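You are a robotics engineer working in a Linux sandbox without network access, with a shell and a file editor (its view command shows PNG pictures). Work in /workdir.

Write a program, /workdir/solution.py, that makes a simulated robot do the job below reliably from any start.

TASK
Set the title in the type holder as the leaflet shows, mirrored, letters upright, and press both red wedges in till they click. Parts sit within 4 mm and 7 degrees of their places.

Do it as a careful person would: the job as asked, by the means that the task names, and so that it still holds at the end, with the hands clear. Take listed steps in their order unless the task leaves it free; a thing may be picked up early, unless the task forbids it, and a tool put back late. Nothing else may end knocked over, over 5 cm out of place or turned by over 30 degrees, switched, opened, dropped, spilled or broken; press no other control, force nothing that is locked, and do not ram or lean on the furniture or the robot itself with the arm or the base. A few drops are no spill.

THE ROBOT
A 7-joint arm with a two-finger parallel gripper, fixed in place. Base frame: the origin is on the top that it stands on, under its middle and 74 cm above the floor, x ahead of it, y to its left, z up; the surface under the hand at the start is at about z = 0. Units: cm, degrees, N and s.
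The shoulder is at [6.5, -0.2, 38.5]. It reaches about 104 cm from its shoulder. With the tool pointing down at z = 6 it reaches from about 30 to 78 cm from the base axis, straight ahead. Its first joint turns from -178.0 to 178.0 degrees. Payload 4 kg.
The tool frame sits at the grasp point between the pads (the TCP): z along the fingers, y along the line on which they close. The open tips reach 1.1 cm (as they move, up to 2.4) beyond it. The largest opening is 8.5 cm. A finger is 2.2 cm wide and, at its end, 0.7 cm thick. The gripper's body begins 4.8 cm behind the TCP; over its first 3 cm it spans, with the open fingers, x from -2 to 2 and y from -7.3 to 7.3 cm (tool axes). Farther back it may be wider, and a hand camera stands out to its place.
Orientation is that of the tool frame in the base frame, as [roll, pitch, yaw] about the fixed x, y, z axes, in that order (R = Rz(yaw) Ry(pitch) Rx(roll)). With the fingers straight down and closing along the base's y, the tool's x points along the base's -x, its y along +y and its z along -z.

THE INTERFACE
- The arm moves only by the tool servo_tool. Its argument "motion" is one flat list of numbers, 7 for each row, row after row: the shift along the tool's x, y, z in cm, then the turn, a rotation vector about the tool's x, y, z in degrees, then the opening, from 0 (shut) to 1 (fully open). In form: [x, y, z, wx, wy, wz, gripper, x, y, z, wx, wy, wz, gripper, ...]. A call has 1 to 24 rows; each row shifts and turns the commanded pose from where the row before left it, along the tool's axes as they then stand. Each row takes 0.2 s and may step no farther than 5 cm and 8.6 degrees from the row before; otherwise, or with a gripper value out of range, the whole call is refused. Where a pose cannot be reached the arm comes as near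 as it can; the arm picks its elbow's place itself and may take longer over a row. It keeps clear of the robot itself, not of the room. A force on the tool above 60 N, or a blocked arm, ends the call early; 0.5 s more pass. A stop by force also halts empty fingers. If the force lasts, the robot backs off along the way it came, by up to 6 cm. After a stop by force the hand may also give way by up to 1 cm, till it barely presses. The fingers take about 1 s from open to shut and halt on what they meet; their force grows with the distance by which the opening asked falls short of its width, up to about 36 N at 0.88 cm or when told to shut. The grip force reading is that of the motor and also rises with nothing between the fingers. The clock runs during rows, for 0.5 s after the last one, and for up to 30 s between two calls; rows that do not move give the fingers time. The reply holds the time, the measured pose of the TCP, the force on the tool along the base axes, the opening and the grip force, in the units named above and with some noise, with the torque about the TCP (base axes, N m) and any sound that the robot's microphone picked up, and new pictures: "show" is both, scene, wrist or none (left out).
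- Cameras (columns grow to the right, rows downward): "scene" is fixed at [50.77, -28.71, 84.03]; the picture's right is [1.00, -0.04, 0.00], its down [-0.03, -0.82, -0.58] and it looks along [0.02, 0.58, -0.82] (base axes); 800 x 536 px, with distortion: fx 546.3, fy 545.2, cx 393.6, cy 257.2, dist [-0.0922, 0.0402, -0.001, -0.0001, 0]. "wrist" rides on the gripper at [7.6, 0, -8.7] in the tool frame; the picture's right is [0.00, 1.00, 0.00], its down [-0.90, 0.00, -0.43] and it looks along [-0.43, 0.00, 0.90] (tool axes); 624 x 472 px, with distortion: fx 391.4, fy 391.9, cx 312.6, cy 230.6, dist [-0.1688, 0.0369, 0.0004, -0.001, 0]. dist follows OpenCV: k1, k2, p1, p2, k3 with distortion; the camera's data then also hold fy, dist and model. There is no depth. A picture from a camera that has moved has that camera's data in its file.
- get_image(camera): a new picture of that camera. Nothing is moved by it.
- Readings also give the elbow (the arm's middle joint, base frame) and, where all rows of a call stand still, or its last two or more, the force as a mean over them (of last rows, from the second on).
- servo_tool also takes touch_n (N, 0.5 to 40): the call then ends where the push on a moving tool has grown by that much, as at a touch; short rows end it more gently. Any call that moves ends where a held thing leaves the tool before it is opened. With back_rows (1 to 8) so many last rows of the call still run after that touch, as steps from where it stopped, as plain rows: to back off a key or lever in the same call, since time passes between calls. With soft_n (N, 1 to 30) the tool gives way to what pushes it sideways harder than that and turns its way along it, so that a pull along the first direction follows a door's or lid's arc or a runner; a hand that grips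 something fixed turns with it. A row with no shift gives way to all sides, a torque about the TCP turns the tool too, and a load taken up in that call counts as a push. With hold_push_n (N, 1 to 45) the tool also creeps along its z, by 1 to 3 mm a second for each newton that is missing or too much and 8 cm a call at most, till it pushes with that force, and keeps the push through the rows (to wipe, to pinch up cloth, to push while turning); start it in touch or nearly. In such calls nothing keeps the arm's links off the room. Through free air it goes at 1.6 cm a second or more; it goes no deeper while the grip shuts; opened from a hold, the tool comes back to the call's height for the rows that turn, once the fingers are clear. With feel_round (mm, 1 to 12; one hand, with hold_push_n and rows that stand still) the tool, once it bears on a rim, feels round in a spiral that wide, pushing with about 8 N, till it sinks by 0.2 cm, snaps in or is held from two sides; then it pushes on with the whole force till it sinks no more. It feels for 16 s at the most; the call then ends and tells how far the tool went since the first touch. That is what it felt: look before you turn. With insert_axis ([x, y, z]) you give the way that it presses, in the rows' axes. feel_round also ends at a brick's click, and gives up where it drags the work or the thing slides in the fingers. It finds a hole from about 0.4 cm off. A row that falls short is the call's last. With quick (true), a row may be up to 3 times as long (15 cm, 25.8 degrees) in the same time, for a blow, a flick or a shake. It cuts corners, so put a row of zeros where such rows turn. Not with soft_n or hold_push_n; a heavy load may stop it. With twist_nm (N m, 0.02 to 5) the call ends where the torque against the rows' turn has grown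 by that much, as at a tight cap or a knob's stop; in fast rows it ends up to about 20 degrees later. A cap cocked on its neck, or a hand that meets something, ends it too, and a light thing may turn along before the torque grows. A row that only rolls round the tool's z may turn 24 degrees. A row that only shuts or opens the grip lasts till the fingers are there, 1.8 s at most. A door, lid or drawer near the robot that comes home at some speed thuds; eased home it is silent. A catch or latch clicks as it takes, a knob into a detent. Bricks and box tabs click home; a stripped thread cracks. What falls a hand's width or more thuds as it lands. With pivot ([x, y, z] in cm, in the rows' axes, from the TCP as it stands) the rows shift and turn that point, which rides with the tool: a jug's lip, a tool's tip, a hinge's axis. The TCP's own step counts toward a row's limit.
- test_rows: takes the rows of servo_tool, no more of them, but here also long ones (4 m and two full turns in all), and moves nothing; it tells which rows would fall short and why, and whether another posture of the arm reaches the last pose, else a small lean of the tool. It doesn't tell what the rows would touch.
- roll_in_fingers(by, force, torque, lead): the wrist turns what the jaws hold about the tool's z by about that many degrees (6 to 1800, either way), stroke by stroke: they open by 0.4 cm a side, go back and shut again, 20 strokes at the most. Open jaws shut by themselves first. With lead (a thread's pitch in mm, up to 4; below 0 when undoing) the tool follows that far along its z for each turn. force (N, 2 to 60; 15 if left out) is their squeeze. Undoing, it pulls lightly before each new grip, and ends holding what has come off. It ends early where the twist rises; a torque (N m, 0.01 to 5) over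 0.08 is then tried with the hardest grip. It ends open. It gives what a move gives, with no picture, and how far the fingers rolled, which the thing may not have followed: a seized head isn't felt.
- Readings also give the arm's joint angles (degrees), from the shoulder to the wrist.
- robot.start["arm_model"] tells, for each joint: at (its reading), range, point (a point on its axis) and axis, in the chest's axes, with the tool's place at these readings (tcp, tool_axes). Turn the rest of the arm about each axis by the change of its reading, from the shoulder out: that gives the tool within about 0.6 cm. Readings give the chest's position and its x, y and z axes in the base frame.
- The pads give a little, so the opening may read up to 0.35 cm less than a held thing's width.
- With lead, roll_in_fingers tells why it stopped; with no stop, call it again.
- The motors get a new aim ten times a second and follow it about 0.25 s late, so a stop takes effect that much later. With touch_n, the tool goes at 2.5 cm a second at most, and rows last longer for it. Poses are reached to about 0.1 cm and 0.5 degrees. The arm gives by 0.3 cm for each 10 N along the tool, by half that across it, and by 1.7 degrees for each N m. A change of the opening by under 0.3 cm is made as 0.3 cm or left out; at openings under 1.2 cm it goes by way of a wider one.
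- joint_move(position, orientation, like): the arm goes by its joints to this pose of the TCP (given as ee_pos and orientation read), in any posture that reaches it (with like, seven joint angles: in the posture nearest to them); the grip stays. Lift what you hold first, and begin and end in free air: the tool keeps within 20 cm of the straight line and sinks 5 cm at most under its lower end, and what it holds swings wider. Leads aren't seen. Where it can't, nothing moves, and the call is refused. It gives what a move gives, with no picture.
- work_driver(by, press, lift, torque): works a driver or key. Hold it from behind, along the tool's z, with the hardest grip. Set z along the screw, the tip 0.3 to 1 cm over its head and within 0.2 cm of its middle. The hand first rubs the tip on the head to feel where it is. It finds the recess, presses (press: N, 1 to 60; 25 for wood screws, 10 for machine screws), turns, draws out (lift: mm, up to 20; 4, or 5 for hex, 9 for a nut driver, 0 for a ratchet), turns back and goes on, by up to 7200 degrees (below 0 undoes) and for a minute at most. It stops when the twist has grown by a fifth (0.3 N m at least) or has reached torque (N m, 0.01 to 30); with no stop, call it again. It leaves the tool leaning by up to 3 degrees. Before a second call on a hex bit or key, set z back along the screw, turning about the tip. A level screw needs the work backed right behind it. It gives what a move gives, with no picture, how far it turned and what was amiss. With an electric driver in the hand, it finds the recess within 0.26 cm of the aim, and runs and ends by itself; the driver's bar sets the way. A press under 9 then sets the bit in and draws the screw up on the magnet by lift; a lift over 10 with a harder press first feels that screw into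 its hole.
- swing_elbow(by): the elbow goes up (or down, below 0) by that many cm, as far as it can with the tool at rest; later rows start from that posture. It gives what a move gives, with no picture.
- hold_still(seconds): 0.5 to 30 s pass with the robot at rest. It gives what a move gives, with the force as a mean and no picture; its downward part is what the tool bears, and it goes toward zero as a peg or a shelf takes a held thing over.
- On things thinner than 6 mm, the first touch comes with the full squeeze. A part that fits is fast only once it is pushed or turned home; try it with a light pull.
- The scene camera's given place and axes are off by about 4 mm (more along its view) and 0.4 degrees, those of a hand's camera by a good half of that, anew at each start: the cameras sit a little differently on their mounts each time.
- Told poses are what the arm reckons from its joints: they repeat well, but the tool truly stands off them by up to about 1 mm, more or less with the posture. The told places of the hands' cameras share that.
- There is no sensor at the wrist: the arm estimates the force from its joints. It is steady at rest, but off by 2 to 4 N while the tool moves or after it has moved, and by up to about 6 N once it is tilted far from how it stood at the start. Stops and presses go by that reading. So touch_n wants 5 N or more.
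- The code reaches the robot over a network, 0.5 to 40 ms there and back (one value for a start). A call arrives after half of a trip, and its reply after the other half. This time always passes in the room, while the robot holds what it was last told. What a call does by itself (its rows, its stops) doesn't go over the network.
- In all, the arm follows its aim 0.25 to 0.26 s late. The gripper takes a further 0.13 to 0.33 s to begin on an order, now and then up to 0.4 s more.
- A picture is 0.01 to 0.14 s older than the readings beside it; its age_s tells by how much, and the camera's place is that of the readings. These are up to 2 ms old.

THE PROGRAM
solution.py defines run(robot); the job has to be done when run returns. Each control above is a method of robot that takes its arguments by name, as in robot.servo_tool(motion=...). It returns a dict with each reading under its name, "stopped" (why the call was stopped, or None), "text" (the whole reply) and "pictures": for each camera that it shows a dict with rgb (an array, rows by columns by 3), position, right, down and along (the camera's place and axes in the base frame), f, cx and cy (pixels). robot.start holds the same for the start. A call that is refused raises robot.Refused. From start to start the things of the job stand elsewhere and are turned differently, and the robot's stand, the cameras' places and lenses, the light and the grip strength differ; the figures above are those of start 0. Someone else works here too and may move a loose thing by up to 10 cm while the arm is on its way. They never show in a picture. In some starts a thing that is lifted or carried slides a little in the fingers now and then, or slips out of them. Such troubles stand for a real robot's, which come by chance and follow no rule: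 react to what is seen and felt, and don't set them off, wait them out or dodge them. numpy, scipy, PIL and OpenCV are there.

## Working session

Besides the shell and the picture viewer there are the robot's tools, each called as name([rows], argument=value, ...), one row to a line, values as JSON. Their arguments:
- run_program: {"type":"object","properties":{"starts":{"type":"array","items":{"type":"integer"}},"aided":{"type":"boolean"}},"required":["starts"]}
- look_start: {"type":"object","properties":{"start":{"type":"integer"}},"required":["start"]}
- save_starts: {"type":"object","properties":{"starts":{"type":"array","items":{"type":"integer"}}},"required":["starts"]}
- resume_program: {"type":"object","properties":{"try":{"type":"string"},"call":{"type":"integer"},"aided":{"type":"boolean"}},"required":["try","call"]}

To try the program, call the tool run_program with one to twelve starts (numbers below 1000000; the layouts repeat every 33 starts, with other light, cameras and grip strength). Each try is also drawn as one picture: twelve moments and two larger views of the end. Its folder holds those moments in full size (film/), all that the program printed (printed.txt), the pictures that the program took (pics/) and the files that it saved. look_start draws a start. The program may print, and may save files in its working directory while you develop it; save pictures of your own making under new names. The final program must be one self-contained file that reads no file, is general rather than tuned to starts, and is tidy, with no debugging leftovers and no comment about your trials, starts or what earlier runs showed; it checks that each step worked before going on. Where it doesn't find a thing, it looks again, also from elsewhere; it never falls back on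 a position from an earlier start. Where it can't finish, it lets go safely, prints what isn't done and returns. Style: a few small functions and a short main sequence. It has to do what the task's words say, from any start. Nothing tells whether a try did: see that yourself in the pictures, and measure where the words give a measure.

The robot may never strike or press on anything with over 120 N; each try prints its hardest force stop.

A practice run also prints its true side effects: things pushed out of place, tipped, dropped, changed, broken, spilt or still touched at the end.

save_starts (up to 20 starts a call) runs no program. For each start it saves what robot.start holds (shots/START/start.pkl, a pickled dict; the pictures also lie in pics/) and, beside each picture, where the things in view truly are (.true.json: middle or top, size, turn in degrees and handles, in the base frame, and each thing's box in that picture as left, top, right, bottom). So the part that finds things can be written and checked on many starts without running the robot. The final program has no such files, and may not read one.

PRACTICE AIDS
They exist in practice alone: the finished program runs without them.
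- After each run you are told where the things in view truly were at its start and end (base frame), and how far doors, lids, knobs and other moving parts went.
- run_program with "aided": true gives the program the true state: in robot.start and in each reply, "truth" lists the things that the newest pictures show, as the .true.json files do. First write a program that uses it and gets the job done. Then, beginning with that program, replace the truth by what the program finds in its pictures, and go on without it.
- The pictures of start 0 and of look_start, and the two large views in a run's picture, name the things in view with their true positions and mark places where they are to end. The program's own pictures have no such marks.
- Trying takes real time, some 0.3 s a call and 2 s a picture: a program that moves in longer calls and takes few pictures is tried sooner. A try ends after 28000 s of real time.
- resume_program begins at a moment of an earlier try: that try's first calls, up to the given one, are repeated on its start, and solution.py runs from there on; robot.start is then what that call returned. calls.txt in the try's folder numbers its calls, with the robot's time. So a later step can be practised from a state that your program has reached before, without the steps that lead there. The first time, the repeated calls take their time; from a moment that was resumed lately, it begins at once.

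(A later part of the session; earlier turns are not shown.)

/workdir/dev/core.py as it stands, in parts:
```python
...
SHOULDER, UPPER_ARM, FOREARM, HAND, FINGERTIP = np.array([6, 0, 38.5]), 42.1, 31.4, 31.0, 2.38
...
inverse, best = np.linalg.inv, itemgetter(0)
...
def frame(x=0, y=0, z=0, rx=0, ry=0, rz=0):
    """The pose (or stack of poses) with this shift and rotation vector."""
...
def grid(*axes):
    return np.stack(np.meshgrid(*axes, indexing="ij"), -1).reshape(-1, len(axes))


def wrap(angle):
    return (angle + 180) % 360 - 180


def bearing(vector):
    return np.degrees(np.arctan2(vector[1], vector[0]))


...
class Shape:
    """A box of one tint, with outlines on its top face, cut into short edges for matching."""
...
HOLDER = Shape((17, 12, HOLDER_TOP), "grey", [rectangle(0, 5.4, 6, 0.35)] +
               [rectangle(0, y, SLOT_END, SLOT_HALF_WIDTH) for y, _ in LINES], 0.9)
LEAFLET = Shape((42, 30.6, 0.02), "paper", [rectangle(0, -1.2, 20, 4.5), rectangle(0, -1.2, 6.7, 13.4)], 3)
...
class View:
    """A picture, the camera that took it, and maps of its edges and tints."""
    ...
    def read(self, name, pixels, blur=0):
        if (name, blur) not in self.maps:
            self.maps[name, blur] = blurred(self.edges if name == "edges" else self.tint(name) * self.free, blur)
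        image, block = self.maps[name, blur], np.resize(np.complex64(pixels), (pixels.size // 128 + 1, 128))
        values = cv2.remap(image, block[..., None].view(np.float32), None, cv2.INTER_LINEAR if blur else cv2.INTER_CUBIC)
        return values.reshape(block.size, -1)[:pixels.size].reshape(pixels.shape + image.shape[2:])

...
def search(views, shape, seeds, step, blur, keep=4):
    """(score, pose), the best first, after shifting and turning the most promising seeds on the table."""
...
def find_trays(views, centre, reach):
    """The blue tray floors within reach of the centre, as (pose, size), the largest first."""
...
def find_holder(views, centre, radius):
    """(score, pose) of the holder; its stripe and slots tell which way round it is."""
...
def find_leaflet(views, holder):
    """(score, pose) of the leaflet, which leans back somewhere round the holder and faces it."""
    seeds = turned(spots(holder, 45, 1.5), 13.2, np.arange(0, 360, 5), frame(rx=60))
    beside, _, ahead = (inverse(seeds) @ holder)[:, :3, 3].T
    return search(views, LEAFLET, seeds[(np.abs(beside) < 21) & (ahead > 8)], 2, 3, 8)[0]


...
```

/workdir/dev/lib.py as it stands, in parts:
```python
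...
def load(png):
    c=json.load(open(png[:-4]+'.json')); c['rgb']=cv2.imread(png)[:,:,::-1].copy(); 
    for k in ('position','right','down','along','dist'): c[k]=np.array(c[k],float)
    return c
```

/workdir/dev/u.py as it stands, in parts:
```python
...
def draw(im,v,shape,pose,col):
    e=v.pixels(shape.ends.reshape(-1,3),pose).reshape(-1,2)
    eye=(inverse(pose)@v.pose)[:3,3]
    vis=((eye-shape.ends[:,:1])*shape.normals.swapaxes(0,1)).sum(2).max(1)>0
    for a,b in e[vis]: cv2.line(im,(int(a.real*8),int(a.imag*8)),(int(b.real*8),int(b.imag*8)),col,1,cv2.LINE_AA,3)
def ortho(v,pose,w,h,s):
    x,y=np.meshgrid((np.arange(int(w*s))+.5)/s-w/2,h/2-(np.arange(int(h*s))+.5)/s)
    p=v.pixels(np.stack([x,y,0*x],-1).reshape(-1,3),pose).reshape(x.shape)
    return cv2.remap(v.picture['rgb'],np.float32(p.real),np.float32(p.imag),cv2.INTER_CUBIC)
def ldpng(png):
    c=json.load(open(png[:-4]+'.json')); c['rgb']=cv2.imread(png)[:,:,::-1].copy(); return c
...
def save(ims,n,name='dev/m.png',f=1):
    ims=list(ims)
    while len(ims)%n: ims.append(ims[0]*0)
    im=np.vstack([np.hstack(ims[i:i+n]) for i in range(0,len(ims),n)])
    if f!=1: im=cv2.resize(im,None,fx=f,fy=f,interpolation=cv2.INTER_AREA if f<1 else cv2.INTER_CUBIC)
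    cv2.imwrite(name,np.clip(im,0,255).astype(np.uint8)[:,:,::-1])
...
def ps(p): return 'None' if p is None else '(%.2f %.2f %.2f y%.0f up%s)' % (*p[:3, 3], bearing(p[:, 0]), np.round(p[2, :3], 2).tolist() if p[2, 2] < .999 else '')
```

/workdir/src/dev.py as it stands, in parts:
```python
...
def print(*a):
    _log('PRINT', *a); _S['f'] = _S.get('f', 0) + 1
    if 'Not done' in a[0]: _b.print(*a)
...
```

```bash
cd /workdir && cat src/p1.py
```

```text
"""Sets MINUTES / 2026 in the type holder, as the leaflet shows, and locks each line with a wedge.

Lengths are in cm, angles in degrees, poses are 4 x 4 matrices in the base frame.
A piece's own axes: x along the line, y towards the top of its letter, z towards its face.
"""
from collections import namedtuple
from contextlib import suppress
from functools import cache, cached_property
from itertools import product
from operator import itemgetter

import cv2
import numpy as np
from scipy.spatial.transform import Rotation

# The mirrored faces: width of the type, then the outlines of its glyph in 0.1 mm.
FACES = {
    "M": (2.2, "-97,75 -97,-75 -60,-75 -58,32 -15,-75 15,-75 58,32 60,-75 97,-75 97,75 43,75 0,-31 -43,75"),
    "I": (1.0, "-20,75 -20,-75 20,-75 20,75"),
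    "N": (1.8, "80,75 35,75 -42,-33 -42,75 -80,75 -80,-75 -35,-75 42,33 42,-75 80,-75"),
    "U": (1.7, "-72,75 -72,-26 -64,-49 -42,-68 0,-75 42,-68 64,-49 72,-26 72,75 36,75 36,-22 25,-42 0,-48 "
               "-25,-42 -36,-22 -36,75"),
    "T": (1.6, "-69,75 -69,49 -18,49 -18,-75 18,-75 18,49 69,49 69,75"),
    "E": (1.5, "-58,75 -58,49 26,49 26,13 -51,13 -51,-13 26,-13 26,-49 -61,-49 -61,-75 61,-75 61,75"),
    "S": (1.4, "-20,73 -42,62 -51,38 -25,33 -7,50 16,49 22,30 10,20 -39,4 -54,-18 -52,-47 -32,-69 -5,-75 "
               "26,-72 47,-57 55,-33 29,-29 18,-45 -7,-49 -25,-40 -23,-21 41,4 51,26 45,56 23,73"),
    "R": (1.9, "-34,75 -66,62 -81,36 -73,6 -44,-15 -86,-75 -43,-75 -2,-19 42,-19 42,-75 83,-75 83,75",
               "-40,30 -26,46 42,48 42,8 -28,9"),
    "2": (1.2, "-25,72 -44,52 -44,18 13,-48 -48,-48 -48,-75 48,-75 46,-44 -11,17 -15,40 0,50 14,41 19,29 "
               "47,32 38,60 14,75"),
    "0": (1.4, "0,75 -34,67 -54,40 -59,0 -54,-40 -34,-67 0,-75 34,-67 54,-40 59,0 54,40 34,67",
               "0,51 17,42 23,10 20,-37 0,-51 -17,-42 -23,-10 -20,37"),
    "6": (1.5, "-15,76 -45,65 -58,40 -25,36 -11,48 10,46 27,12 -6,23 -42,17 -62,-8 -61,-42 -36,-68 -2,-76 "
               "38,-66 61,-34 62,20 48,54 22,73", "-4,-2 17,-6 24,-26 10,-47 -14,-46 -26,-28 -21,-10"),
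    "5": (1.1, "-35,75 -35,51 13,51 14,21 -12,25 -34,10 -42,-18 -35,-56 -10,-75 20,-71 37,-56 42,-34 19,-33 "
               "2,-50 -14,-36 -13,-9 2,0 19,-9 40,-8 36,75"),
}
LINES = ((2.7, [*"MINUTES", "wedge"]), (-2.3, ["spacer", *"2026", "spacer", "wedge"]))
SPARES = "R5"
SLOT_END, SLOT_HALF_WIDTH, SLOT_FLOOR, HOLDER_TOP = 6.475, 0.97, 1.4, 2.4
TRAY_FLOOR, TRAY_RIM = 0.5, 1.4
SHOULDER, UPPER_ARM, FOREARM, HAND, FINGERTIP = np.array([6, 0, 38.5]), 42.1, 31.4, 31.0, 2.38
EYE, GAZE = np.array([7.6, 0, -8.7]), np.array([-0.43, 0, 0.9])  # the hand's camera, in the tool's axes
TRAVEL, HIGH = 9.8, 36  # heights of the grasp point that clear the pieces, and the leaflet
RANDOM = np.random.default_rng(0)
inverse, best = np.linalg.inv, itemgetter(0)


# held: the piece in the tool's axes; hand: the tool in the piece's; widths: the least and most that it may measure.
Grasp = namedtuple("Grasp", "held hand opening widths goal")


class Trouble(Exception):
    """A step did not go as planned."""


class GiveUp(Exception):
    """The job cannot be finished."""


# ---------------------------------------------------------------- geometry

def frame(x=0, y=0, z=0, rx=0, ry=0, rz=0):
    """The pose (or stack of poses) with this shift and rotation vector."""
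    values = np.stack(np.broadcast_arrays(x, y, z, rx, ry, rz), -1).astype(float)
    flat = values.reshape(-1, 6)
    poses = np.tile(np.eye(4), (len(flat), 1, 1))
    poses[:, :3, 3] = flat[:, :3]
    poses[:, :3, :3] = Rotation.from_rotvec(flat[:, 3:], degrees=True).as_matrix()
    return poses.reshape(values.shape[:-1] + (4, 4))


def apply(poses, points):
    return points @ np.swapaxes(poses[..., :3, :3], -1, -2) + poses[..., None, :3, 3]


def grid(*axes):
    return np.stack(np.meshgrid(*axes, indexing="ij"), -1).reshape(-1, len(axes))


def wrap(angle):
    return (angle + 180) % 360 - 180


def bearing(vector):
    return np.degrees(np.arctan2(vector[1], vector[0]))


def apart(a, b):
    """Distance on the table between the origins of two poses."""
    return np.linalg.norm(a[..., :2, 3] - b[..., :2, 3], axis=-1)


def spots(centre, radius, step):
    offsets = grid(*[np.arange(-radius, radius + step / 2, step)] * 2)
    return offsets[np.hypot(*offsets.T) <= radius] + centre[:2, 3]


def turned(places, z, yaws, stand=np.eye(4)):
    """Poses at each of these places with each of these yaws."""
    return (frame(places[:, :1], places[:, 1:], np.reshape(z, (-1, 1)), rz=yaws) @ stand).reshape(-1, 4, 4)


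def distance(points, boxes):
    """How far each point keeps from the boxes, each a (pose, size); below 0 inside."""
    least = np.full(points.shape[:-1], np.inf)
    for pose, size in boxes:
        least = np.minimum(least, (np.abs(apply(inverse(pose), points)) - np.divide(size, 2)).max(-1))
    return least


def clearance(points, boxes):
    """How far each point keeps from the boxes and from the table."""
    return np.minimum(points[..., 2], distance(points, boxes))


def rectangle(x, y, half_x, half_y):
    return np.array([[-1, -1], [1, -1], [1, 1], [-1, 1]]) * [half_x, half_y] + [x, y]


def climb(score, spread, rounds=12, tries=120):
    """The step of about this spread that scores best, found by sampling ever more narrowly."""
    mean, shape = np.zeros(len(spread)), np.diag(np.square(spread, dtype=float))
    for _ in range(rounds):
        steps = RANDOM.multivariate_normal(mean, shape, tries, method="eigh")
        good = steps[np.argsort(score(steps))[-tries // 8:]] - mean
        mean, shape = mean + good.mean(0), 0.25 * shape + 0.75 * good.T @ good / len(good)
    return mean


class Shape:
    """A box of one tint, with outlines on its top face, cut into short edges for matching."""

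    def __init__(self, size, tint, outlines=(), step=0.5):
        self.size, self.tint, self.vivid = np.array(size, float), tint, 0.15 if tint == "metal" else 1
        self.corners = grid(*[(-half, half) for half in self.size / 2])
        sides = [(a, b, np.diag(np.sign(a))[a == b]) for a, b in product(self.corners, repeat=2)
                 if (a == b).sum() == 2 and (a <= b).all()]
        for outline in outlines:
            points = np.c_[outline, np.full(len(outline), size[2] / 2)]
            sides += [(a, b, [[0, 0, 1]] * 2) for a, b in zip(points, np.roll(points, 1, 0))]
        edges = []
        for a, b, normals in sides:
            cuts = np.linspace(a, b, int(np.linalg.norm(b - a) / step) + 2)
            edges += [(start, end, *normals) for start, end in zip(cuts, cuts[1:])]
        edges = np.array(edges, np.float32)
        self.ends, self.normals = edges[:, :2], edges[:, 2:].swapaxes(0, 1)


HOLDER = Shape((17, 12, HOLDER_TOP), "grey", [rectangle(0, 5.4, 6, 0.35)] +
               [rectangle(0, y, SLOT_END, SLOT_HALF_WIDTH) for y, _ in LINES], 0.9)
LEAFLET = Shape((42, 30.6, 0.02), "paper", [rectangle(0, -1.2, 20, 4.5), rectangle(0, -1.2, 6.7, 13.4)], 3)


# ---------------------------------------------------------------- pictures

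def ramp(values, low, high):
    return np.clip((values - low) / (high - low), 0, 1)


def blurred(image, sigma):
    return cv2.GaussianBlur(image, (0, 0), sigma) if sigma else image


class View:
    """A picture, the camera that took it, and maps of its edges and tints."""

    def __init__(self, picture, mount=np.eye(4), white=None):
        self.picture, self.maps = picture, {}
        self.told = frame(*picture["position"])
        axes = np.transpose([picture["right"], picture["down"], picture["along"]])
        self.told[:3, :3] = Rotation.from_matrix(axes).as_matrix()
        self.pose = self.told @ mount
        logs = np.log(blurred(picture["rgb"].astype(np.float32), 0.7) + 8)
        self.white = np.median(logs[logs.min(2) >= np.percentile(logs.min(2), 85)], 0) if white is None else white
        self.logs = logs - (self.white - self.white.mean())
        self.free = np.ones(self.logs.shape[:2], np.float32)

    def cover(self, points):
        """Leaves out the part of the picture that a solid with these corners hides."""
        pixels = self.pixels(points)
        cv2.fillConvexPoly(self.free, cv2.convexHull(np.int32(np.c_[pixels.real, pixels.imag])), 0)

    def pixels(self, points, poses=np.eye(4)):
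        """Where these points of a thing at these poses show, as column + 1j * row."""
        lens = self.picture
        local = apply((inverse(self.pose) @ poses).astype(np.float32), np.float32(points))
        depth = np.maximum(local[..., 2], 1)
        x, y = local[..., 0] / depth, local[..., 1] / depth
        k1, k2, p1, p2, k3 = map(float, lens["dist"])
        r2 = np.minimum(x * x + y * y, 1.5)
        gain = 1 + r2 * (k1 + r2 * (k2 + r2 * k3)) + 2 * (p1 * y + p2 * x)
        return (lens["cx"] + lens["f"] * (x * gain + p2 * r2)) + 1j * (lens["cy"] + lens["fy"] * (y * gain + p1 * r2))

    def scale(self, pose):
        """Pixels to the cm at this pose."""
        return self.picture["f"] / np.linalg.norm((self.pose - pose)[:3, 3])

    def read(self, name, pixels, blur=0):
        if (name, blur) not in self.maps:
            self.maps[name, blur] = blurred(self.edges if name == "edges" else self.tint(name) * self.free, blur)
        image, block = self.maps[name, blur], np.resize(np.complex64(pixels), (pixels.size // 128 + 1, 128))
        values = cv2.remap(image, block[..., None].view(np.float32), None, cv2.INTER_LINEAR if blur else cv2.INTER_CUBIC)
        return values.reshape(block.size, -1)[:pixels.size].reshape(pixels.shape + image.shape[2:])

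    @cached_property
    def edges(self):
        """The gradient with its angle doubled, evened out so that faint edges count too."""
        across, down = (cv2.Sobel(self.logs, -1, *order, scale=1 / 8) for order in ((1, 0), (0, 1)))
        field = np.dstack([(across ** 2 - down ** 2).sum(2), 2 * (across * down).sum(2)])
        level = blurred((across ** 2 + down ** 2).sum(2), 2.5)
        return field * (self.free / (2.5 * level + 0.0015))[..., None]

    def tint(self, name):
        red, green, blue = np.moveaxis(blurred(self.logs, 0.8), 2, 0)
        cool, olive, light = blue - red, green - (red + blue) / 2, green - np.median(green)
        if name == "free":
            return np.ones_like(green)
        if name == "detail":
            return np.hypot(*np.moveaxis(self.edges, 2, 0))
        if name == "light":
            return np.exp(self.logs[..., :2].mean(2))
        if name == "blue":
            return ramp(cool, 0.25, 0.5)
        if name == "red":
            return ramp(-olive, 0.18, 0.33) * ramp(-cool, 0.15, 0.45)
        if name == "brass":
            return ramp(olive, 0.09, 0.19)
        if name == "paper":
            return ramp(light, 0.1, 0.4) * ramp(cool, -0.45, -0.25)
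        if name == "metal":
            not_tray = np.maximum(ramp(-cool, -0.75, -0.55), ramp(light, 0.3, 0.6))
            return ramp(cool, -0.15, 0.03) * not_tray * ramp(light, -0.7, -0.3)
        return ramp(cool, -0.2, 0) * ramp(-cool, -0.65, -0.45)  # grey


def match(views, shape, poses, blur=0, tinted=1):
    """How well the shape at each of these poses fits the edges and tints in the views."""
    if len(poses) > 3000:
        return np.concatenate([match(views, shape, part, blur, tinted) for part in np.array_split(poses, 2)])
    total = in_sight = 0
    for view in views:
        ends = view.pixels(shape.ends.reshape(-1, 3), poses)
        middle, way = (ends[:, 1::2] + ends[:, ::2]) / 2, ends[:, 1::2] - ends[:, ::2] + 1e-6
        eye = np.float32((inverse(poses) @ view.pose)[:, :3, 3])
        first, second = (eye @ normals.T > (normals * shape.ends[:, 0]).sum(1) for normals in shape.normals)
        length, rim = np.abs(way) * (first | second) + 1e-6, np.abs(way) * (first ^ second) + 1e-6
        field, doubled = view.read("edges", middle, blur), way / way.conj()
        along = -(field[..., 0] * doubled.real + field[..., 1] * doubled.imag) * np.hypot(1, 0.8 * blur)
        total += np.average(along, 1, length)
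        in_sight += np.average(view.read("free", middle, 0.7), 1, length)
        if tinted:
            centre = view.pixels(np.zeros((1, 3)), poses)
            core, inner, outer = (view.read(shape.tint, centre + (middle - centre) * scale, blur)
                                  for scale in (0.45, 0.85, 1.2))
            total += tinted * shape.vivid * np.average((core + inner) / 2 - outer, 1, rim)
    return total / np.maximum(in_sight, 0.45 * len(views))


def adjust(score, pose, spread, **effort):
    """The best scoring pose near this one; spread is along and about the base axes."""
    def moved(steps):
        poses = frame(*steps.T)
        poses[..., :3, :3] = poses[..., :3, :3] @ pose[:3, :3]
        poses[..., :3, 3] += pose[:3, 3]
        return poses
    return moved(climb(lambda steps: score(moved(steps)), spread, **effort))


def search(views, shape, seeds, step, blur, keep=4):
    """(score, pose), the best first, after shifting and turning the most promising seeds on the table."""
    scores, found = match(views, shape, seeds, blur), []
    reach = np.linalg.norm(shape.size[:2]) / 2
    spread = np.array([step, step, 0, 0, 0, np.degrees(step / reach)]) / 2
    for _ in range(keep):
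        pose = seeds[scores.argmax()]
        scores[np.abs(apply(seeds, shape.corners) - apply(pose, shape.corners)).max((1, 2)) < 2.5 * step] = -9
        pose = adjust(lambda poses: match(views, shape, poses, blur / 2), pose, spread, rounds=6)
        pose = adjust(lambda poses: match(views, shape, poses, 0.7), pose, spread / 3, rounds=6)
        found.append((match(views, shape, pose[None], 0.7)[0], pose))
    return sorted(found, key=best, reverse=True)


def find_trays(views, centre, reach):
    """The blue tray floors within reach of the centre, as (pose, size), the largest first."""
    steps = np.arange(-reach, reach, 0.2)
    points = grid(steps + centre[0, 3], steps + centre[1, 3], [TRAY_FLOOR])
    blue = np.max([view.read("blue", view.pixels(points).reshape(len(steps), -1)) for view in views], 0)
    blue = cv2.morphologyEx(np.uint8(blue > 0.5), cv2.MORPH_CLOSE, np.ones((15, 15)))
    trays = []
    for contour in cv2.findContours(blue, cv2.RETR_EXTERNAL, cv2.CHAIN_APPROX_SIMPLE)[0]:
        (x, y), size, yaw = cv2.minAreaRect(np.float32(points[contour[:, 0] @ [1, len(steps)], :2]))
        if 11 < min(size) and max(size) < 26:
            trays.append((frame(x, y, rz=yaw), np.array(size)))
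    return sorted(trays, key=lambda tray: -tray[1].prod())


def striped(views, pose):
    """How much more colour a holder at this pose shows along its stripe than along the opposite edge."""
    points = grid((-5.4, 5.4), np.arange(-5, 6), [HOLDER_TOP / 2])
    plain, stripe = np.mean([view.read("grey", view.pixels(points, pose)).reshape(2, -1) for view in views], (0, 2))
    return plain - stripe


def find_holder(views, centre, radius):
    """(score, pose) of the holder; its stripe and slots tell which way round it is."""
    blur = 0.35 * views[0].scale(centre)
    pose = search(views, HOLDER, turned(spots(centre, radius, 1), HOLDER_TOP / 2, np.arange(0, 180, 6)), 1, blur)[0][1]
    both_ways = [pose @ frame(0, shift, rz=turn) for turn in (0, 180) for shift in (-0.4, 0, 0.4)]
    fits = [search(views, HOLDER, pose[None], 0.5, blur / 2, 1)[0] for pose in both_ways]
    return max(fits, key=lambda fit: fit[0] + 0.3 * striped(views, fit[1]))


def find_leaflet(views, holder):
    """(score, pose) of the leaflet, which leans back somewhere round the holder and faces it."""
    seeds = turned(spots(holder, 45, 1.5), 13.2, np.arange(0, 360, 5), frame(rx=60))
    beside, _, ahead = (inverse(seeds) @ holder)[:, :3, 3].T
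    return search(views, LEAFLET, seeds[(np.abs(beside) < 21) & (ahead > 8)], 2, 3, 8)[0]


def find_red_spots(views, holder):
    """Places round the holder where something small and red lies, the nearest first."""
    places, found = spots(holder, 55, 0.5), []
    red = np.max([view.read("red", view.pixels(np.c_[places, np.ones(len(places))]), 2) for view in views], 0)
    while red.max() > 0.4 and len(found) < 6:
        near = np.hypot(*(places - places[red.argmax()]).T) < 3
        if red[near].mean() < 0.6:
            found.append(frame(*places[red.argmax()]))
        red[near] = 0
    return sorted(found, key=lambda spot: apart(spot, holder))


def calibrate(views, holder):
    """How the hand camera sits off its told place, and the holder's pose, from views all round it."""
    values = np.zeros(9)

    def score(steps, blur):
        mounts, holders = frame(*steps[:, :6].T), holder @ frame(*steps[:, 6:8].T, rz=steps[:, 8])
        fits = [match([view], HOLDER, view.pose @ inverse(view.told @ mounts) @ holders, blur, 0) for view in views]
        return np.mean(fits, 0) - 0.002 * np.square(steps[:, :6]).sum(1)

    for blur, spread in ((5, 0.3), (2.5, 0.15), (1, 0.06), (0, 0.03)):
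        values = values + climb(lambda steps: score(values + steps, blur), spread * np.array([1, 1, 1, 2, 2, 2, 1, 1, 3]), 20, 200)
    return score(values[None], 0.7)[0], frame(*values[:6]), holder @ frame(*values[6:8], rz=values[8])
```

```bash
cd /workdir && ls runs/022_start64/pics | head -5; grep -h "find_leaflet" runs/018_start31/log.txt; cat dev/s2.py; cat dev/u.py
```

```text
000_scene.json
000_scene.png
000_wrist.json
000_wrist.png
006_wrist.json
[   0 v0] find_leaflet 1.00 (55.63 7.99 13.20 y-97 up[0.0, 0.87, 0.5]) 
exec(open('dev/core.py').read());exec(open('dev/u.py').read())
for k in range(int(sys.argv[1]),int(sys.argv[2])):
    s=pickle.load(open(f'shots/{k}/start.pkl','rb'));v=View(s['pictures']['scene'])
    H=json.load(open(f'shots/{k}/pics/000_scene.true.json'))['things'][0]
    T=find_trays([v],frame(*SHOULDER),95)[:2]
    if len(T)<2: print(k,'trays',end=' | '); continue
    sc,h=find_holder([v],(T[0][0]+T[1][0])/2,18); sl,l=find_leaflet([v],h)
    ax=frame(*((T[0][0]+T[1][0])/2)[:3,3],rz=bearing(l[:,0]))
    print(k,'%.2f %.1f %.0f l%.2f'%(sc,np.hypot(*(h[:2,3]-H['centre'][:2])),wrap(bearing(h[:,0])-H['yaw']),sl),(inverse(ax)@l)[:2,3].round(),len(find_red_spots([v],h)),end=' | ')
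import sys,time,pickle,json,glob
np.set_printoptions(suppress=True,linewidth=200,precision=2)
FIX0=frame(0.335,-0.002,-0.263,0.143,-0.467,0.096)
def draw(im,v,shape,pose,col):
    e=v.pixels(shape.ends.reshape(-1,3),pose).reshape(-1,2)
    eye=(inverse(pose)@v.pose)[:3,3]
    vis=((eye-shape.ends[:,:1])*shape.normals.swapaxes(0,1)).sum(2).max(1)>0
    for a,b in e[vis]: cv2.line(im,(int(a.real*8),int(a.imag*8)),(int(b.real*8),int(b.imag*8)),col,1,cv2.LINE_AA,3)
def ortho(v,pose,w,h,s):
    x,y=np.meshgrid((np.arange(int(w*s))+.5)/s-w/2,h/2-(np.arange(int(h*s))+.5)/s)
    p=v.pixels(np.stack([x,y,0*x],-1).reshape(-1,3),pose).reshape(x.shape)
    return cv2.remap(v.picture['rgb'],np.float32(p.real),np.float32(p.imag),cv2.INTER_CUBIC)
def ldpng(png):
    c=json.load(open(png[:-4]+'.json')); c['rgb']=cv2.imread(png)[:,:,::-1].copy(); return c
def ld(run,n): return pickle.load(open(f'runs/{run}/{n}.pkl','rb'))
def save(ims,n,name='dev/m.png',f=1):
    ims=list(ims)
    while len(ims)%n: ims.append(ims[0]*0)
    im=np.vstack([np.hstack(ims[i:i+n]) for i in range(0,len(ims),n)])
    if f!=1: im=cv2.resize(im,None,fx=f,fy=f,interpolation=cv2.INTER_AREA if f<1 else cv2.INTER_CUBIC)
    cv2.imwrite(name,np.clip(im,0,255).astype(np.uint8)[:,:,::-1])
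def ldv(run,n):
    d=pickle.load(open(sorted(glob.glob(f'runs/{run}*/v{n:03d}.pkl'))[0],'rb')); pic=dict(d['pic']); pic['rgb']=cv2.imdecode(pic['rgb'],1)
    v=View(pic,d['mount'],d.get('white',np.float32([.07,.03,-.07]))); v.d=d
    for low, high in finger_blocks(d['width']): v.cover(apply(d['tool'], grid(*zip(low, high))))
    return v
class FakeRobot:
    start={'ee_pos':[40,0,30],'orientation':[180,0,0],'joint angles':[0]*7}
def ldb(v):
    b=Bench(FakeRobot()); d=v.d; b.holder,b.leaflet,b.trays=d['holder'],d['leaflet'],d['trays']
    for p,(n,pose,k,h) in zip(b.pieces,d['pieces']):
        p.pose,p.known,p.headed=pose,k,h
        if pose is not None: p.trail=[pose]
    return b
def ps(p): return 'None' if p is None else '(%.2f %.2f %.2f y%.0f up%s)' % (*p[:3, 3], bearing(p[:, 0]), np.round(p[2, :3], 2).tolist() if p[2, 2] < .999 else '')
```

View /workdir/runs/022_start64/film.png

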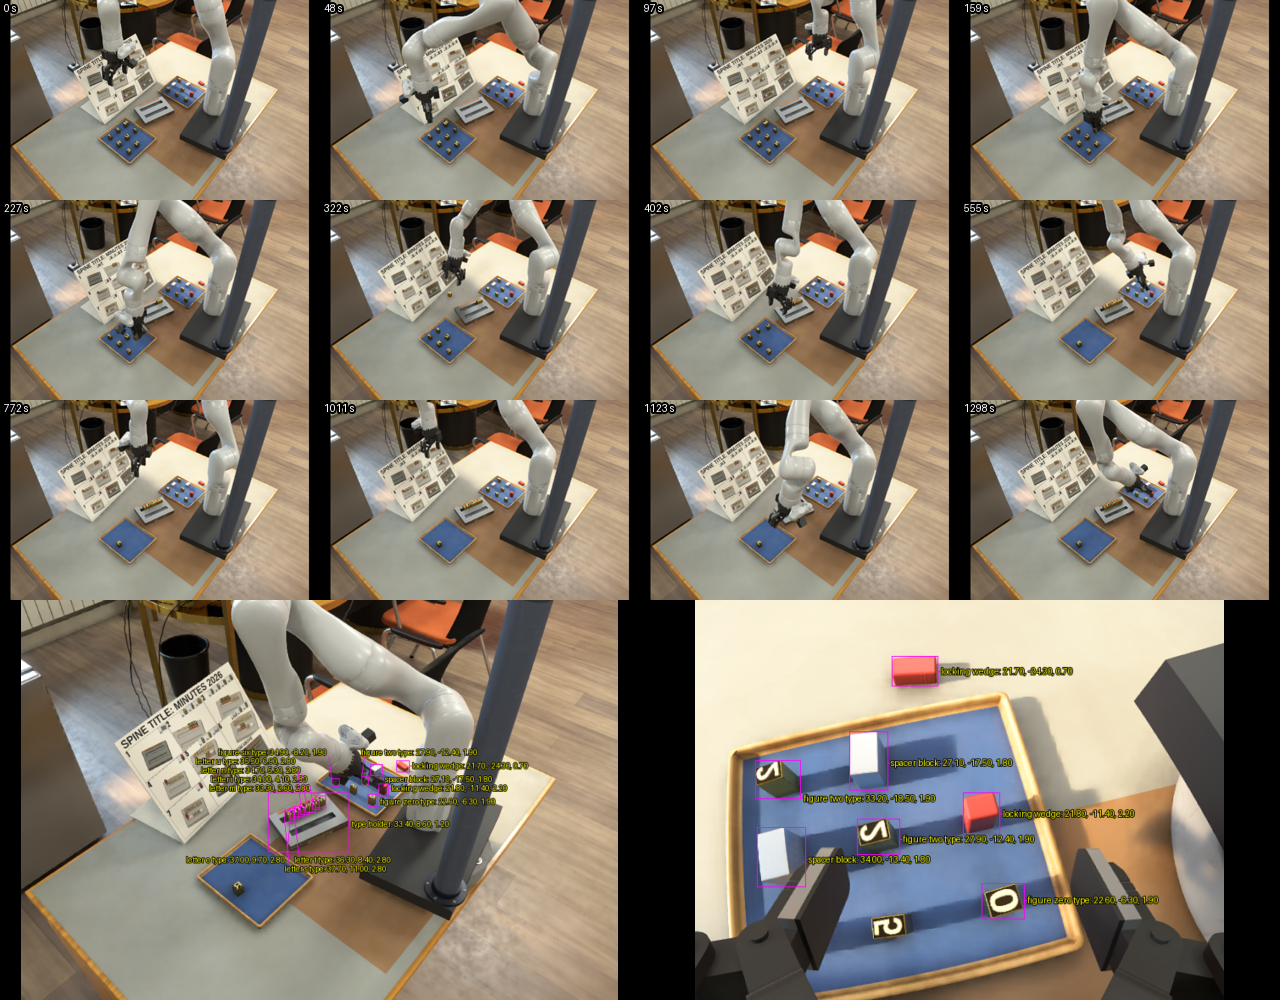

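```bash
cd /workdir && cat > dev/l64.py <<'E'
exec(open('dev/core.py').read());exec(open('dev/u.py').read())
v=View(ldpng('runs/022_start64/pics/000_scene.png'))
T=find_trays([v],frame(*SHOULDER),95)[:2]
sc,h=find_holder([v],(T[0][0]+T[1][0])/2,18); sl,l=find_leaflet([v],h)
print(sl,ps(l),[ps(t[0]) for t in T])
im=v.picture['rgb'].copy(); draw(im,v,LEAFLET,l,(255,0,0))
l2=frame(55.63,7.99,13.2,rz=-97)@frame(rx=60)
r=search([v],LEAFLET,l2[None],2,3,1)[0]; print(r[0],ps(r[1])); draw(im,v,LEAFLET,r[1],(0,255,0))
save([im],1,f=1.5)
E
python dev/l64.py; ls shots | tr '\n' ' '; python dev/s2.py 64 65
```

```text
0.716696693882336 (36.46 -21.60 13.20 y170 up[0.0, 0.87, 0.5]) ['(34.87 30.26 0.00 y81 up)', '(28.28 -12.65 0.00 y81 up)']
0.607752449217265 (55.34 7.01 13.20 y-97 up[0.0, 0.87, 0.5])
0 1 10 100 101 102 103 104 105 106 107 108 109 11 110 111 112 113 114 115 116 117 118 12 13 14 15 16 17 18 19 2 20 21 22 23 24 25 26 27 28 29 3 30 31 32 33 34 35 4 5 6 7 8 9 99 Traceback (most recent call last):
  File "/workdir/dev/s2.py", line 3, in <module>
    s=pickle.load(open(f'shots/{k}/start.pkl','rb'));v=View(s['pictures']['scene'])
                  ~~~~^^^^^^^^^^^^^^^^^^^^^^^^^^^^^
FileNotFoundError: [Errno 2] No such file or directory: 'shots/64/start.pkl'
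```

View /workdir/dev/m.png

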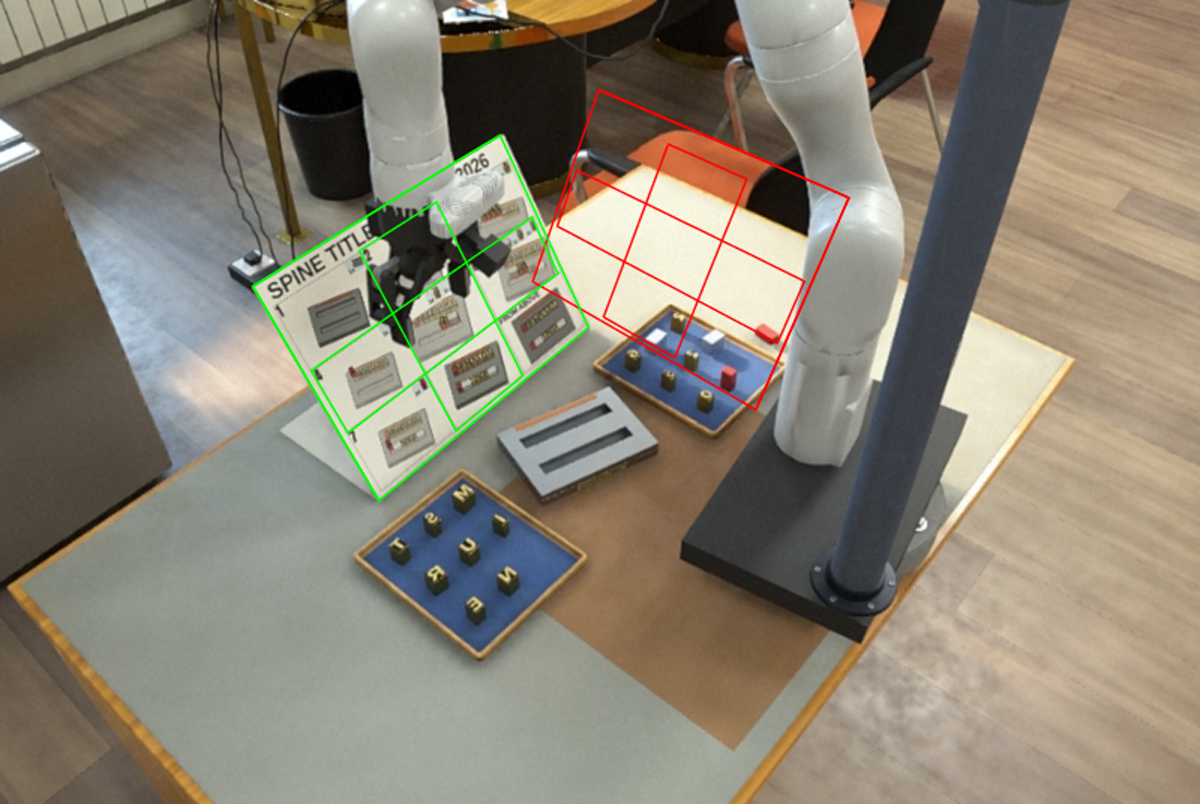

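save_starts(starts=[64,200,201,202,203,204,205,206,207,208,209,210,211,212,213,214,215,216,217,218])

```text
shots/64: start.pkl, pics/000_scene.true.json, pics/000_wrist.true.json
shots/200: start.pkl, pics/000_scene.true.json, pics/000_wrist.true.json
shots/201: start.pkl, pics/000_scene.true.json, pics/000_wrist.true.json
shots/202: start.pkl, pics/000_scene.true.json, pics/000_wrist.true.json
shots/203: start.pkl, pics/000_scene.true.json, pics/000_wrist.true.json
shots/204: start.pkl, pics/000_scene.true.json, pics/000_wrist.true.json
shots/205: start.pkl, pics/000_scene.true.json, pics/000_wrist.true.json
shots/206: start.pkl, pics/000_scene.true.json, pics/000_wrist.true.json
shots/207: start.pkl, pics/000_scene.true.json, pics/000_wrist.true.json
shots/208: start.pkl, pics/000_scene.true.json, pics/000_wrist.true.json
shots/209: start.pkl, pics/000_scene.true.json, pics/000_wrist.true.json
shots/210: start.pkl, pics/000_scene.true.json, pics/000_wrist.true.json
shots/211: start.pkl, pics/000_scene.true.json, pics/000_wrist.true.json
shots/212: start.pkl, pics/000_scene.true.json, pics/000_wrist.true.json
shots/213: start.pkl, pics/000_scene.true.json, pics/000_wrist.true.json
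shots/214: start.pkl, pics/000_scene.true.json, pics/000_wrist.true.json
shots/215: start.pkl, pics/000_scene.true.json, pics/000_wrist.true.json
shots/216: start.pkl, pics/000_scene.true.json, pics/000_wrist.true.json
shots/217: start.pkl, pics/000_scene.true.json, pics/000_wrist.true.json
shots/218: start.pkl, pics/000_scene.true.json, pics/000_wrist.true.json
```

```bash
cd /workdir && nproc; free -g | head -2; cat > dev/l_stat.py <<'E'
exec(open('dev/core.py').read());exec(open('dev/u.py').read())
import os
from multiprocessing import Pool
def one(k):
    cv2.setNumThreads(1)
    s=pickle.load(open(f'shots/{k}/start.pkl','rb'));v=View(s['pictures']['scene'])
    H=json.load(open(f'shots/{k}/pics/000_scene.true.json'))['things'][0]
    T=find_trays([v],frame(*SHOULDER),95)[:2]
    if len(T)<2: return k,None
    sc,h=find_holder([v],(T[0][0]+T[1][0])/2,18); sl,l=find_leaflet([v],h)
    return k,dict(T=T,sc=sc,h=h,sl=sl,l=l,H=H)
if __name__=='__main__':
    ks=sorted(map(int,os.listdir('shots')))
    R=dict(Pool(2).map(one,ks)); pickle.dump(R,open('dev/lstat.pkl','wb'))
    for k,r in R.items():
        if r is None: print(k,'trays',end=' | '); continue
        T=r['T']; l=r['l']
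        ax=frame(*((T[0][0]+T[1][0])/2)[:3,3],rz=bearing(l[:,0]))
        row=bearing((T[0][0]-T[1][0])[:,3])
        print(k,'%.2f'%r['sl'],'%.0f %.0f'%tuple((inverse(ax)@l)[:2,3]),'%.0f'%(wrap(2*(row-bearing(l[:,0])))/2),end=' | ')
E
time OMP_NUM_THREADS=1 python dev/l_stat.py
```

```text
2
               total        used        free      shared  buff/cache   available
Mem:               3           0           3           0           0           3
0 1.05 -3 25 -2 | 1 1.14 1 24 -4 | 2 0.93 -1 24 3 | 3 0.96 1 24 -5 | 4 0.99 4 23 -4 | 5 0.81 3 23 -1 | 6 1.16 -4 23 3 | 7 0.85 -2 23 1 | 8 1.05 0 23 -4 | 9 1.19 7 22 1 | 10 0.96 1 23 -0 | 11 1.17 6 22 -6 | 12 1.08 3 24 -0 | 13 1.02 -2 24 3 | 14 1.09 8 25 -2 | 15 1.09 1 23 -0 | 16 1.01 -0 24 -1 | 17 0.98 -3 23 2 | 18 0.84 1 23 -0 | 19 0.80 -4 22 4 | 20 1.05 8 21 -3 | 21 1.00 9 23 -3 | 22 1.01 -3 23 5 | 23 0.94 1 24 3 | 24 1.13 -1 23 0 | 25 1.09 1 23 -1 | 26 1.13 1 25 -1 | 27 1.15 5 23 -2 | 28 0.94 -3 24 -3 | 29 1.10 6 21 -3 | 30 0.91 -0 23 1 | 31 1.00 -1 24 -2 | 32 1.15 -1 23 5 | 33 1.22 -3 25 -2 | 34 1.06 1 24 -4 | 35 1.09 -1 24 3 | 64 0.72 -10 29 -89 | 99 1.01 -3 24 -2 | 100 1.15 1 25 -4 | 101 1.14 -1 24 3 | 102 0.98 0 24 -5 | 103 1.13 4 23 -3 | 104 1.04 3 23 -2 | 105 0.84 -4 23 3 | 106 0.97 -1 23 -1 | 107 1.05 -0 23 -3 | 108 1.19 6 21 2 | 109 1.19 2 23 -0 | 110 1.10 6 23 -6 | 111 1.16 3 23 0 | 112 1.06 -2 24 3 | 113 1.00 8 24 -2 | 114 1.17 1 23 -0 | 115 0.90 -1 23 0 | 116 1.01 -4 23 3 | 117 1.14 1 23 -0 | 118 1.03 -5 23 4 | 200 1.08 -1 24 2 | 201 0.81 1 23 -5 | 202 1.14 4 23 -4 | 203 0.95 3 23 -2 | 204 1.17 -4 23 3 | 205 1.19 -1 23 -2 | 206 0.88 0 22 -3 | 207 0.95 7 21 1 | 208 1.06 2 23 -0 | 209 0.99 -18 40 -65 | 210 1.03 3 23 0 | 211 1.06 -2 24 4 | 212 0.79 8 24 -4 | 213 1.11 2 23 -1 | 214 1.10 -1 24 1 | 215 1.14 -2 22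 1 | 216 0.96 1 24 -0 | 217 1.17 21 39 55 | 218 0.86 8 21 -3 | 
real	1m18.630s
user	2m27.679s
sys	0m1.604s
```

```bash
cd /workdir && cat > dev/l_show.py <<'E'
exec(open('dev/core.py').read());exec(open('dev/u.py').read())
R=pickle.load(open('dev/lstat.pkl','rb'));ims=[]
for k in map(int,sys.argv[1:]):
    r=R[k]; v=View(pickle.load(open(f'shots/{k}/start.pkl','rb'))['pictures']['scene']); im=v.picture['rgb'].copy()
    if r:
        draw(im,v,LEAFLET,r['l'],(255,0,0)); draw(im,v,HOLDER,r['h'],(0,255,0))
        for p,s in r['T']: draw(im,v,Shape((*s,1),'grey'),p,(255,255,0))
        print(k,r['sc'],ps(r['h']),r['H']['centre'],r['H']['yaw'])
    cv2.putText(im,str(k),(5,25),0,1,(255,255,0),2); ims.append(im)
save(ims,2,f=.8)
E
python dev/l_show.py 209 217
```

```text
209 1.179859394510977 (53.37 6.82 1.20 y151 up) [54.6, 5.9, 1.2] 151.0
217 1.3209756657745861 (51.92 23.14 1.20 y-23 up) [51.6, 22.2, 1.2] -23.0
```

View /workdir/dev/m.png

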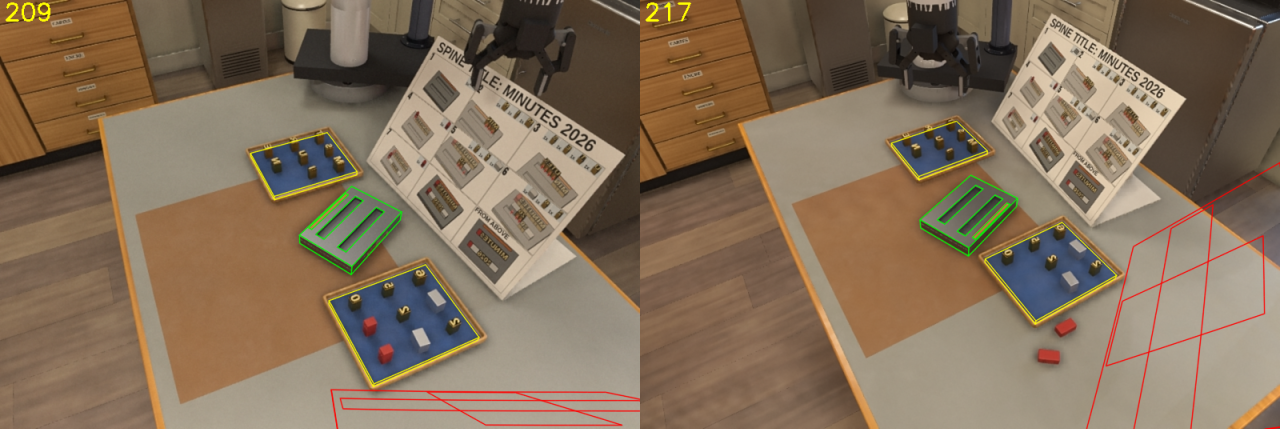

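save_starts(starts=[219,220,221,222,223,224,225,226,227,228,229,230,231,232,233,234,235,236,237,238])

```text
shots/219: start.pkl, pics/000_scene.true.json, pics/000_wrist.true.json
shots/220: start.pkl, pics/000_scene.true.json, pics/000_wrist.true.json
shots/221: start.pkl, pics/000_scene.true.json, pics/000_wrist.true.json
shots/222: start.pkl, pics/000_scene.true.json, pics/000_wrist.true.json
shots/223: start.pkl, pics/000_scene.true.json, pics/000_wrist.true.json
shots/224: start.pkl, pics/000_scene.true.json, pics/000_wrist.true.json
shots/225: start.pkl, pics/000_scene.true.json, pics/000_wrist.true.json
shots/226: start.pkl, pics/000_scene.true.json, pics/000_wrist.true.json
shots/227: start.pkl, pics/000_scene.true.json, pics/000_wrist.true.json
shots/228: start.pkl, pics/000_scene.true.json, pics/000_wrist.true.json
shots/229: start.pkl, pics/000_scene.true.json, pics/000_wrist.true.json
shots/230: start.pkl, pics/000_scene.true.json, pics/000_wrist.true.json
shots/231: start.pkl, pics/000_scene.true.json, pics/000_wrist.true.json
shots/232: start.pkl, pics/000_scene.true.json, pics/000_wrist.true.json
shots/233: start.pkl, pics/000_scene.true.json, pics/000_wrist.true.json
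shots/234: start.pkl, pics/000_scene.true.json, pics/000_wrist.true.json
shots/235: start.pkl, pics/000_scene.true.json, pics/000_wrist.true.json
shots/236: start.pkl, pics/000_scene.true.json, pics/000_wrist.true.json
shots/237: start.pkl, pics/000_scene.true.json, pics/000_wrist.true.json
shots/238: start.pkl, pics/000_scene.true.json, pics/000_wrist.true.json
```

save_starts(starts=[239,240,241,242,243,244,245,246,247,248,249,250,251,252,253,254,255,256,257,258])

```text
shots/239: start.pkl, pics/000_scene.true.json, pics/000_wrist.true.json
shots/240: start.pkl, pics/000_scene.true.json, pics/000_wrist.true.json
shots/241: start.pkl, pics/000_scene.true.json, pics/000_wrist.true.json
shots/242: start.pkl, pics/000_scene.true.json, pics/000_wrist.true.json
shots/243: start.pkl, pics/000_scene.true.json, pics/000_wrist.true.json
shots/244: start.pkl, pics/000_scene.true.json, pics/000_wrist.true.json
shots/245: start.pkl, pics/000_scene.true.json, pics/000_wrist.true.json
shots/246: start.pkl, pics/000_scene.true.json, pics/000_wrist.true.json
shots/247: start.pkl, pics/000_scene.true.json, pics/000_wrist.true.json
shots/248: start.pkl, pics/000_scene.true.json, pics/000_wrist.true.json
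shots/249: start.pkl, pics/000_scene.true.json, pics/000_wrist.true.json
shots/250: start.pkl, pics/000_scene.true.json, pics/000_wrist.true.json
shots/251: start.pkl, pics/000_scene.true.json, pics/000_wrist.true.json
shots/252: start.pkl, pics/000_scene.true.json, pics/000_wrist.true.json
shots/253: start.pkl, pics/000_scene.true.json, pics/000_wrist.true.json
shots/254: start.pkl, pics/000_scene.true.json, pics/000_wrist.true.json
shots/255: start.pkl, pics/000_scene.true.json, pics/000_wrist.true.json
shots/256: start.pkl, pics/000_scene.true.json, pics/000_wrist.true.json
shots/257: start.pkl, pics/000_scene.true.json, pics/000_wrist.true.json
shots/258: start.pkl, pics/000_scene.true.json, pics/000_wrist.true.json
```

save_starts(starts=[259,260,261,262,263,264,265,266,267,268,269,270,271,272,273,274,275,276,277,278])

```text
shots/259: start.pkl, pics/000_scene.true.json, pics/000_wrist.true.json
shots/260: start.pkl, pics/000_scene.true.json, pics/000_wrist.true.json
shots/261: start.pkl, pics/000_scene.true.json, pics/000_wrist.true.json
shots/262: start.pkl, pics/000_scene.true.json, pics/000_wrist.true.json
shots/263: start.pkl, pics/000_scene.true.json, pics/000_wrist.true.json
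shots/264: start.pkl, pics/000_scene.true.json, pics/000_wrist.true.json
shots/265: start.pkl, pics/000_scene.true.json, pics/000_wrist.true.json
shots/266: start.pkl, pics/000_scene.true.json, pics/000_wrist.true.json
shots/267: start.pkl, pics/000_scene.true.json, pics/000_wrist.true.json
shots/268: start.pkl, pics/000_scene.true.json, pics/000_wrist.true.json
shots/269: start.pkl, pics/000_scene.true.json, pics/000_wrist.true.json
shots/270: start.pkl, pics/000_scene.true.json, pics/000_wrist.true.json
shots/271: start.pkl, pics/000_scene.true.json, pics/000_wrist.true.json
shots/272: start.pkl, pics/000_scene.true.json, pics/000_wrist.true.json
shots/273: start.pkl, pics/000_scene.true.json, pics/000_wrist.true.json
shots/274: start.pkl, pics/000_scene.true.json, pics/000_wrist.true.json
shots/275: start.pkl, pics/000_scene.true.json, pics/000_wrist.true.json
shots/276: start.pkl, pics/000_scene.true.json, pics/000_wrist.true.json
shots/277: start.pkl, pics/000_scene.true.json, pics/000_wrist.true.json
shots/278: start.pkl, pics/000_scene.true.json, pics/000_wrist.true.json
```

save_starts(starts=[279,280,281,282,283,284,285,286,287,288,289,290,291,292,293,294,295,296,297,298])

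```text
shots/279: start.pkl, pics/000_scene.true.json, pics/000_wrist.true.json
shots/280: start.pkl, pics/000_scene.true.json, pics/000_wrist.true.json
shots/281: start.pkl, pics/000_scene.true.json, pics/000_wrist.true.json
shots/282: start.pkl, pics/000_scene.true.json, pics/000_wrist.true.json
shots/283: start.pkl, pics/000_scene.true.json, pics/000_wrist.true.json
shots/284: start.pkl, pics/000_scene.true.json, pics/000_wrist.true.json
start 285: the simulator could not run this start; take another
shots/286: start.pkl, pics/000_scene.true.json, pics/000_wrist.true.json
shots/287: start.pkl, pics/000_scene.true.json, pics/000_wrist.true.json
shots/288: start.pkl, pics/000_scene.true.json, pics/000_wrist.true.json
shots/289: start.pkl, pics/000_scene.true.json, pics/000_wrist.true.json
shots/290: start.pkl, pics/000_scene.true.json, pics/000_wrist.true.json
shots/291: start.pkl, pics/000_scene.true.json, pics/000_wrist.true.json
shots/292: start.pkl, pics/000_scene.true.json, pics/000_wrist.true.json
shots/293: start.pkl, pics/000_scene.true.json, pics/000_wrist.true.json
shots/294: start.pkl, pics/000_scene.true.json, pics/000_wrist.true.json
shots/295: start.pkl, pics/000_scene.true.json, pics/000_wrist.true.json
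shots/296: start.pkl, pics/000_scene.true.json, pics/000_wrist.true.json
shots/297: start.pkl, pics/000_scene.true.json, pics/000_wrist.true.json
shots/298: start.pkl, pics/000_scene.true.json, pics/000_wrist.true.json
```

```bash
cd /workdir && cat > dev/l2.py <<'E'
exec(open('dev/core.py').read());exec(open('dev/u.py').read())
R=pickle.load(open('dev/lstat.pkl','rb'));ims=[]
for k in [k for k in R if k not in (64,209,217)][:40]:
    r=R[k]; v=View(pickle.load(open(f'shots/{k}/start.pkl','rb'))['pictures']['scene'])
    ims.append(np.float32(ortho(v,r['l'],50,38,12)))
m=np.mean(ims,0)
for x,y in grid((-13.4,0,13.4),(-10.8,-1.8,7.2)): cv2.circle(m,(int((x+25)*12),int((19-y)*12)),3,(255,0,0),-1)
save([m,ims[0]],2)
E
python dev/l2.py
```

```text
(no output)
```

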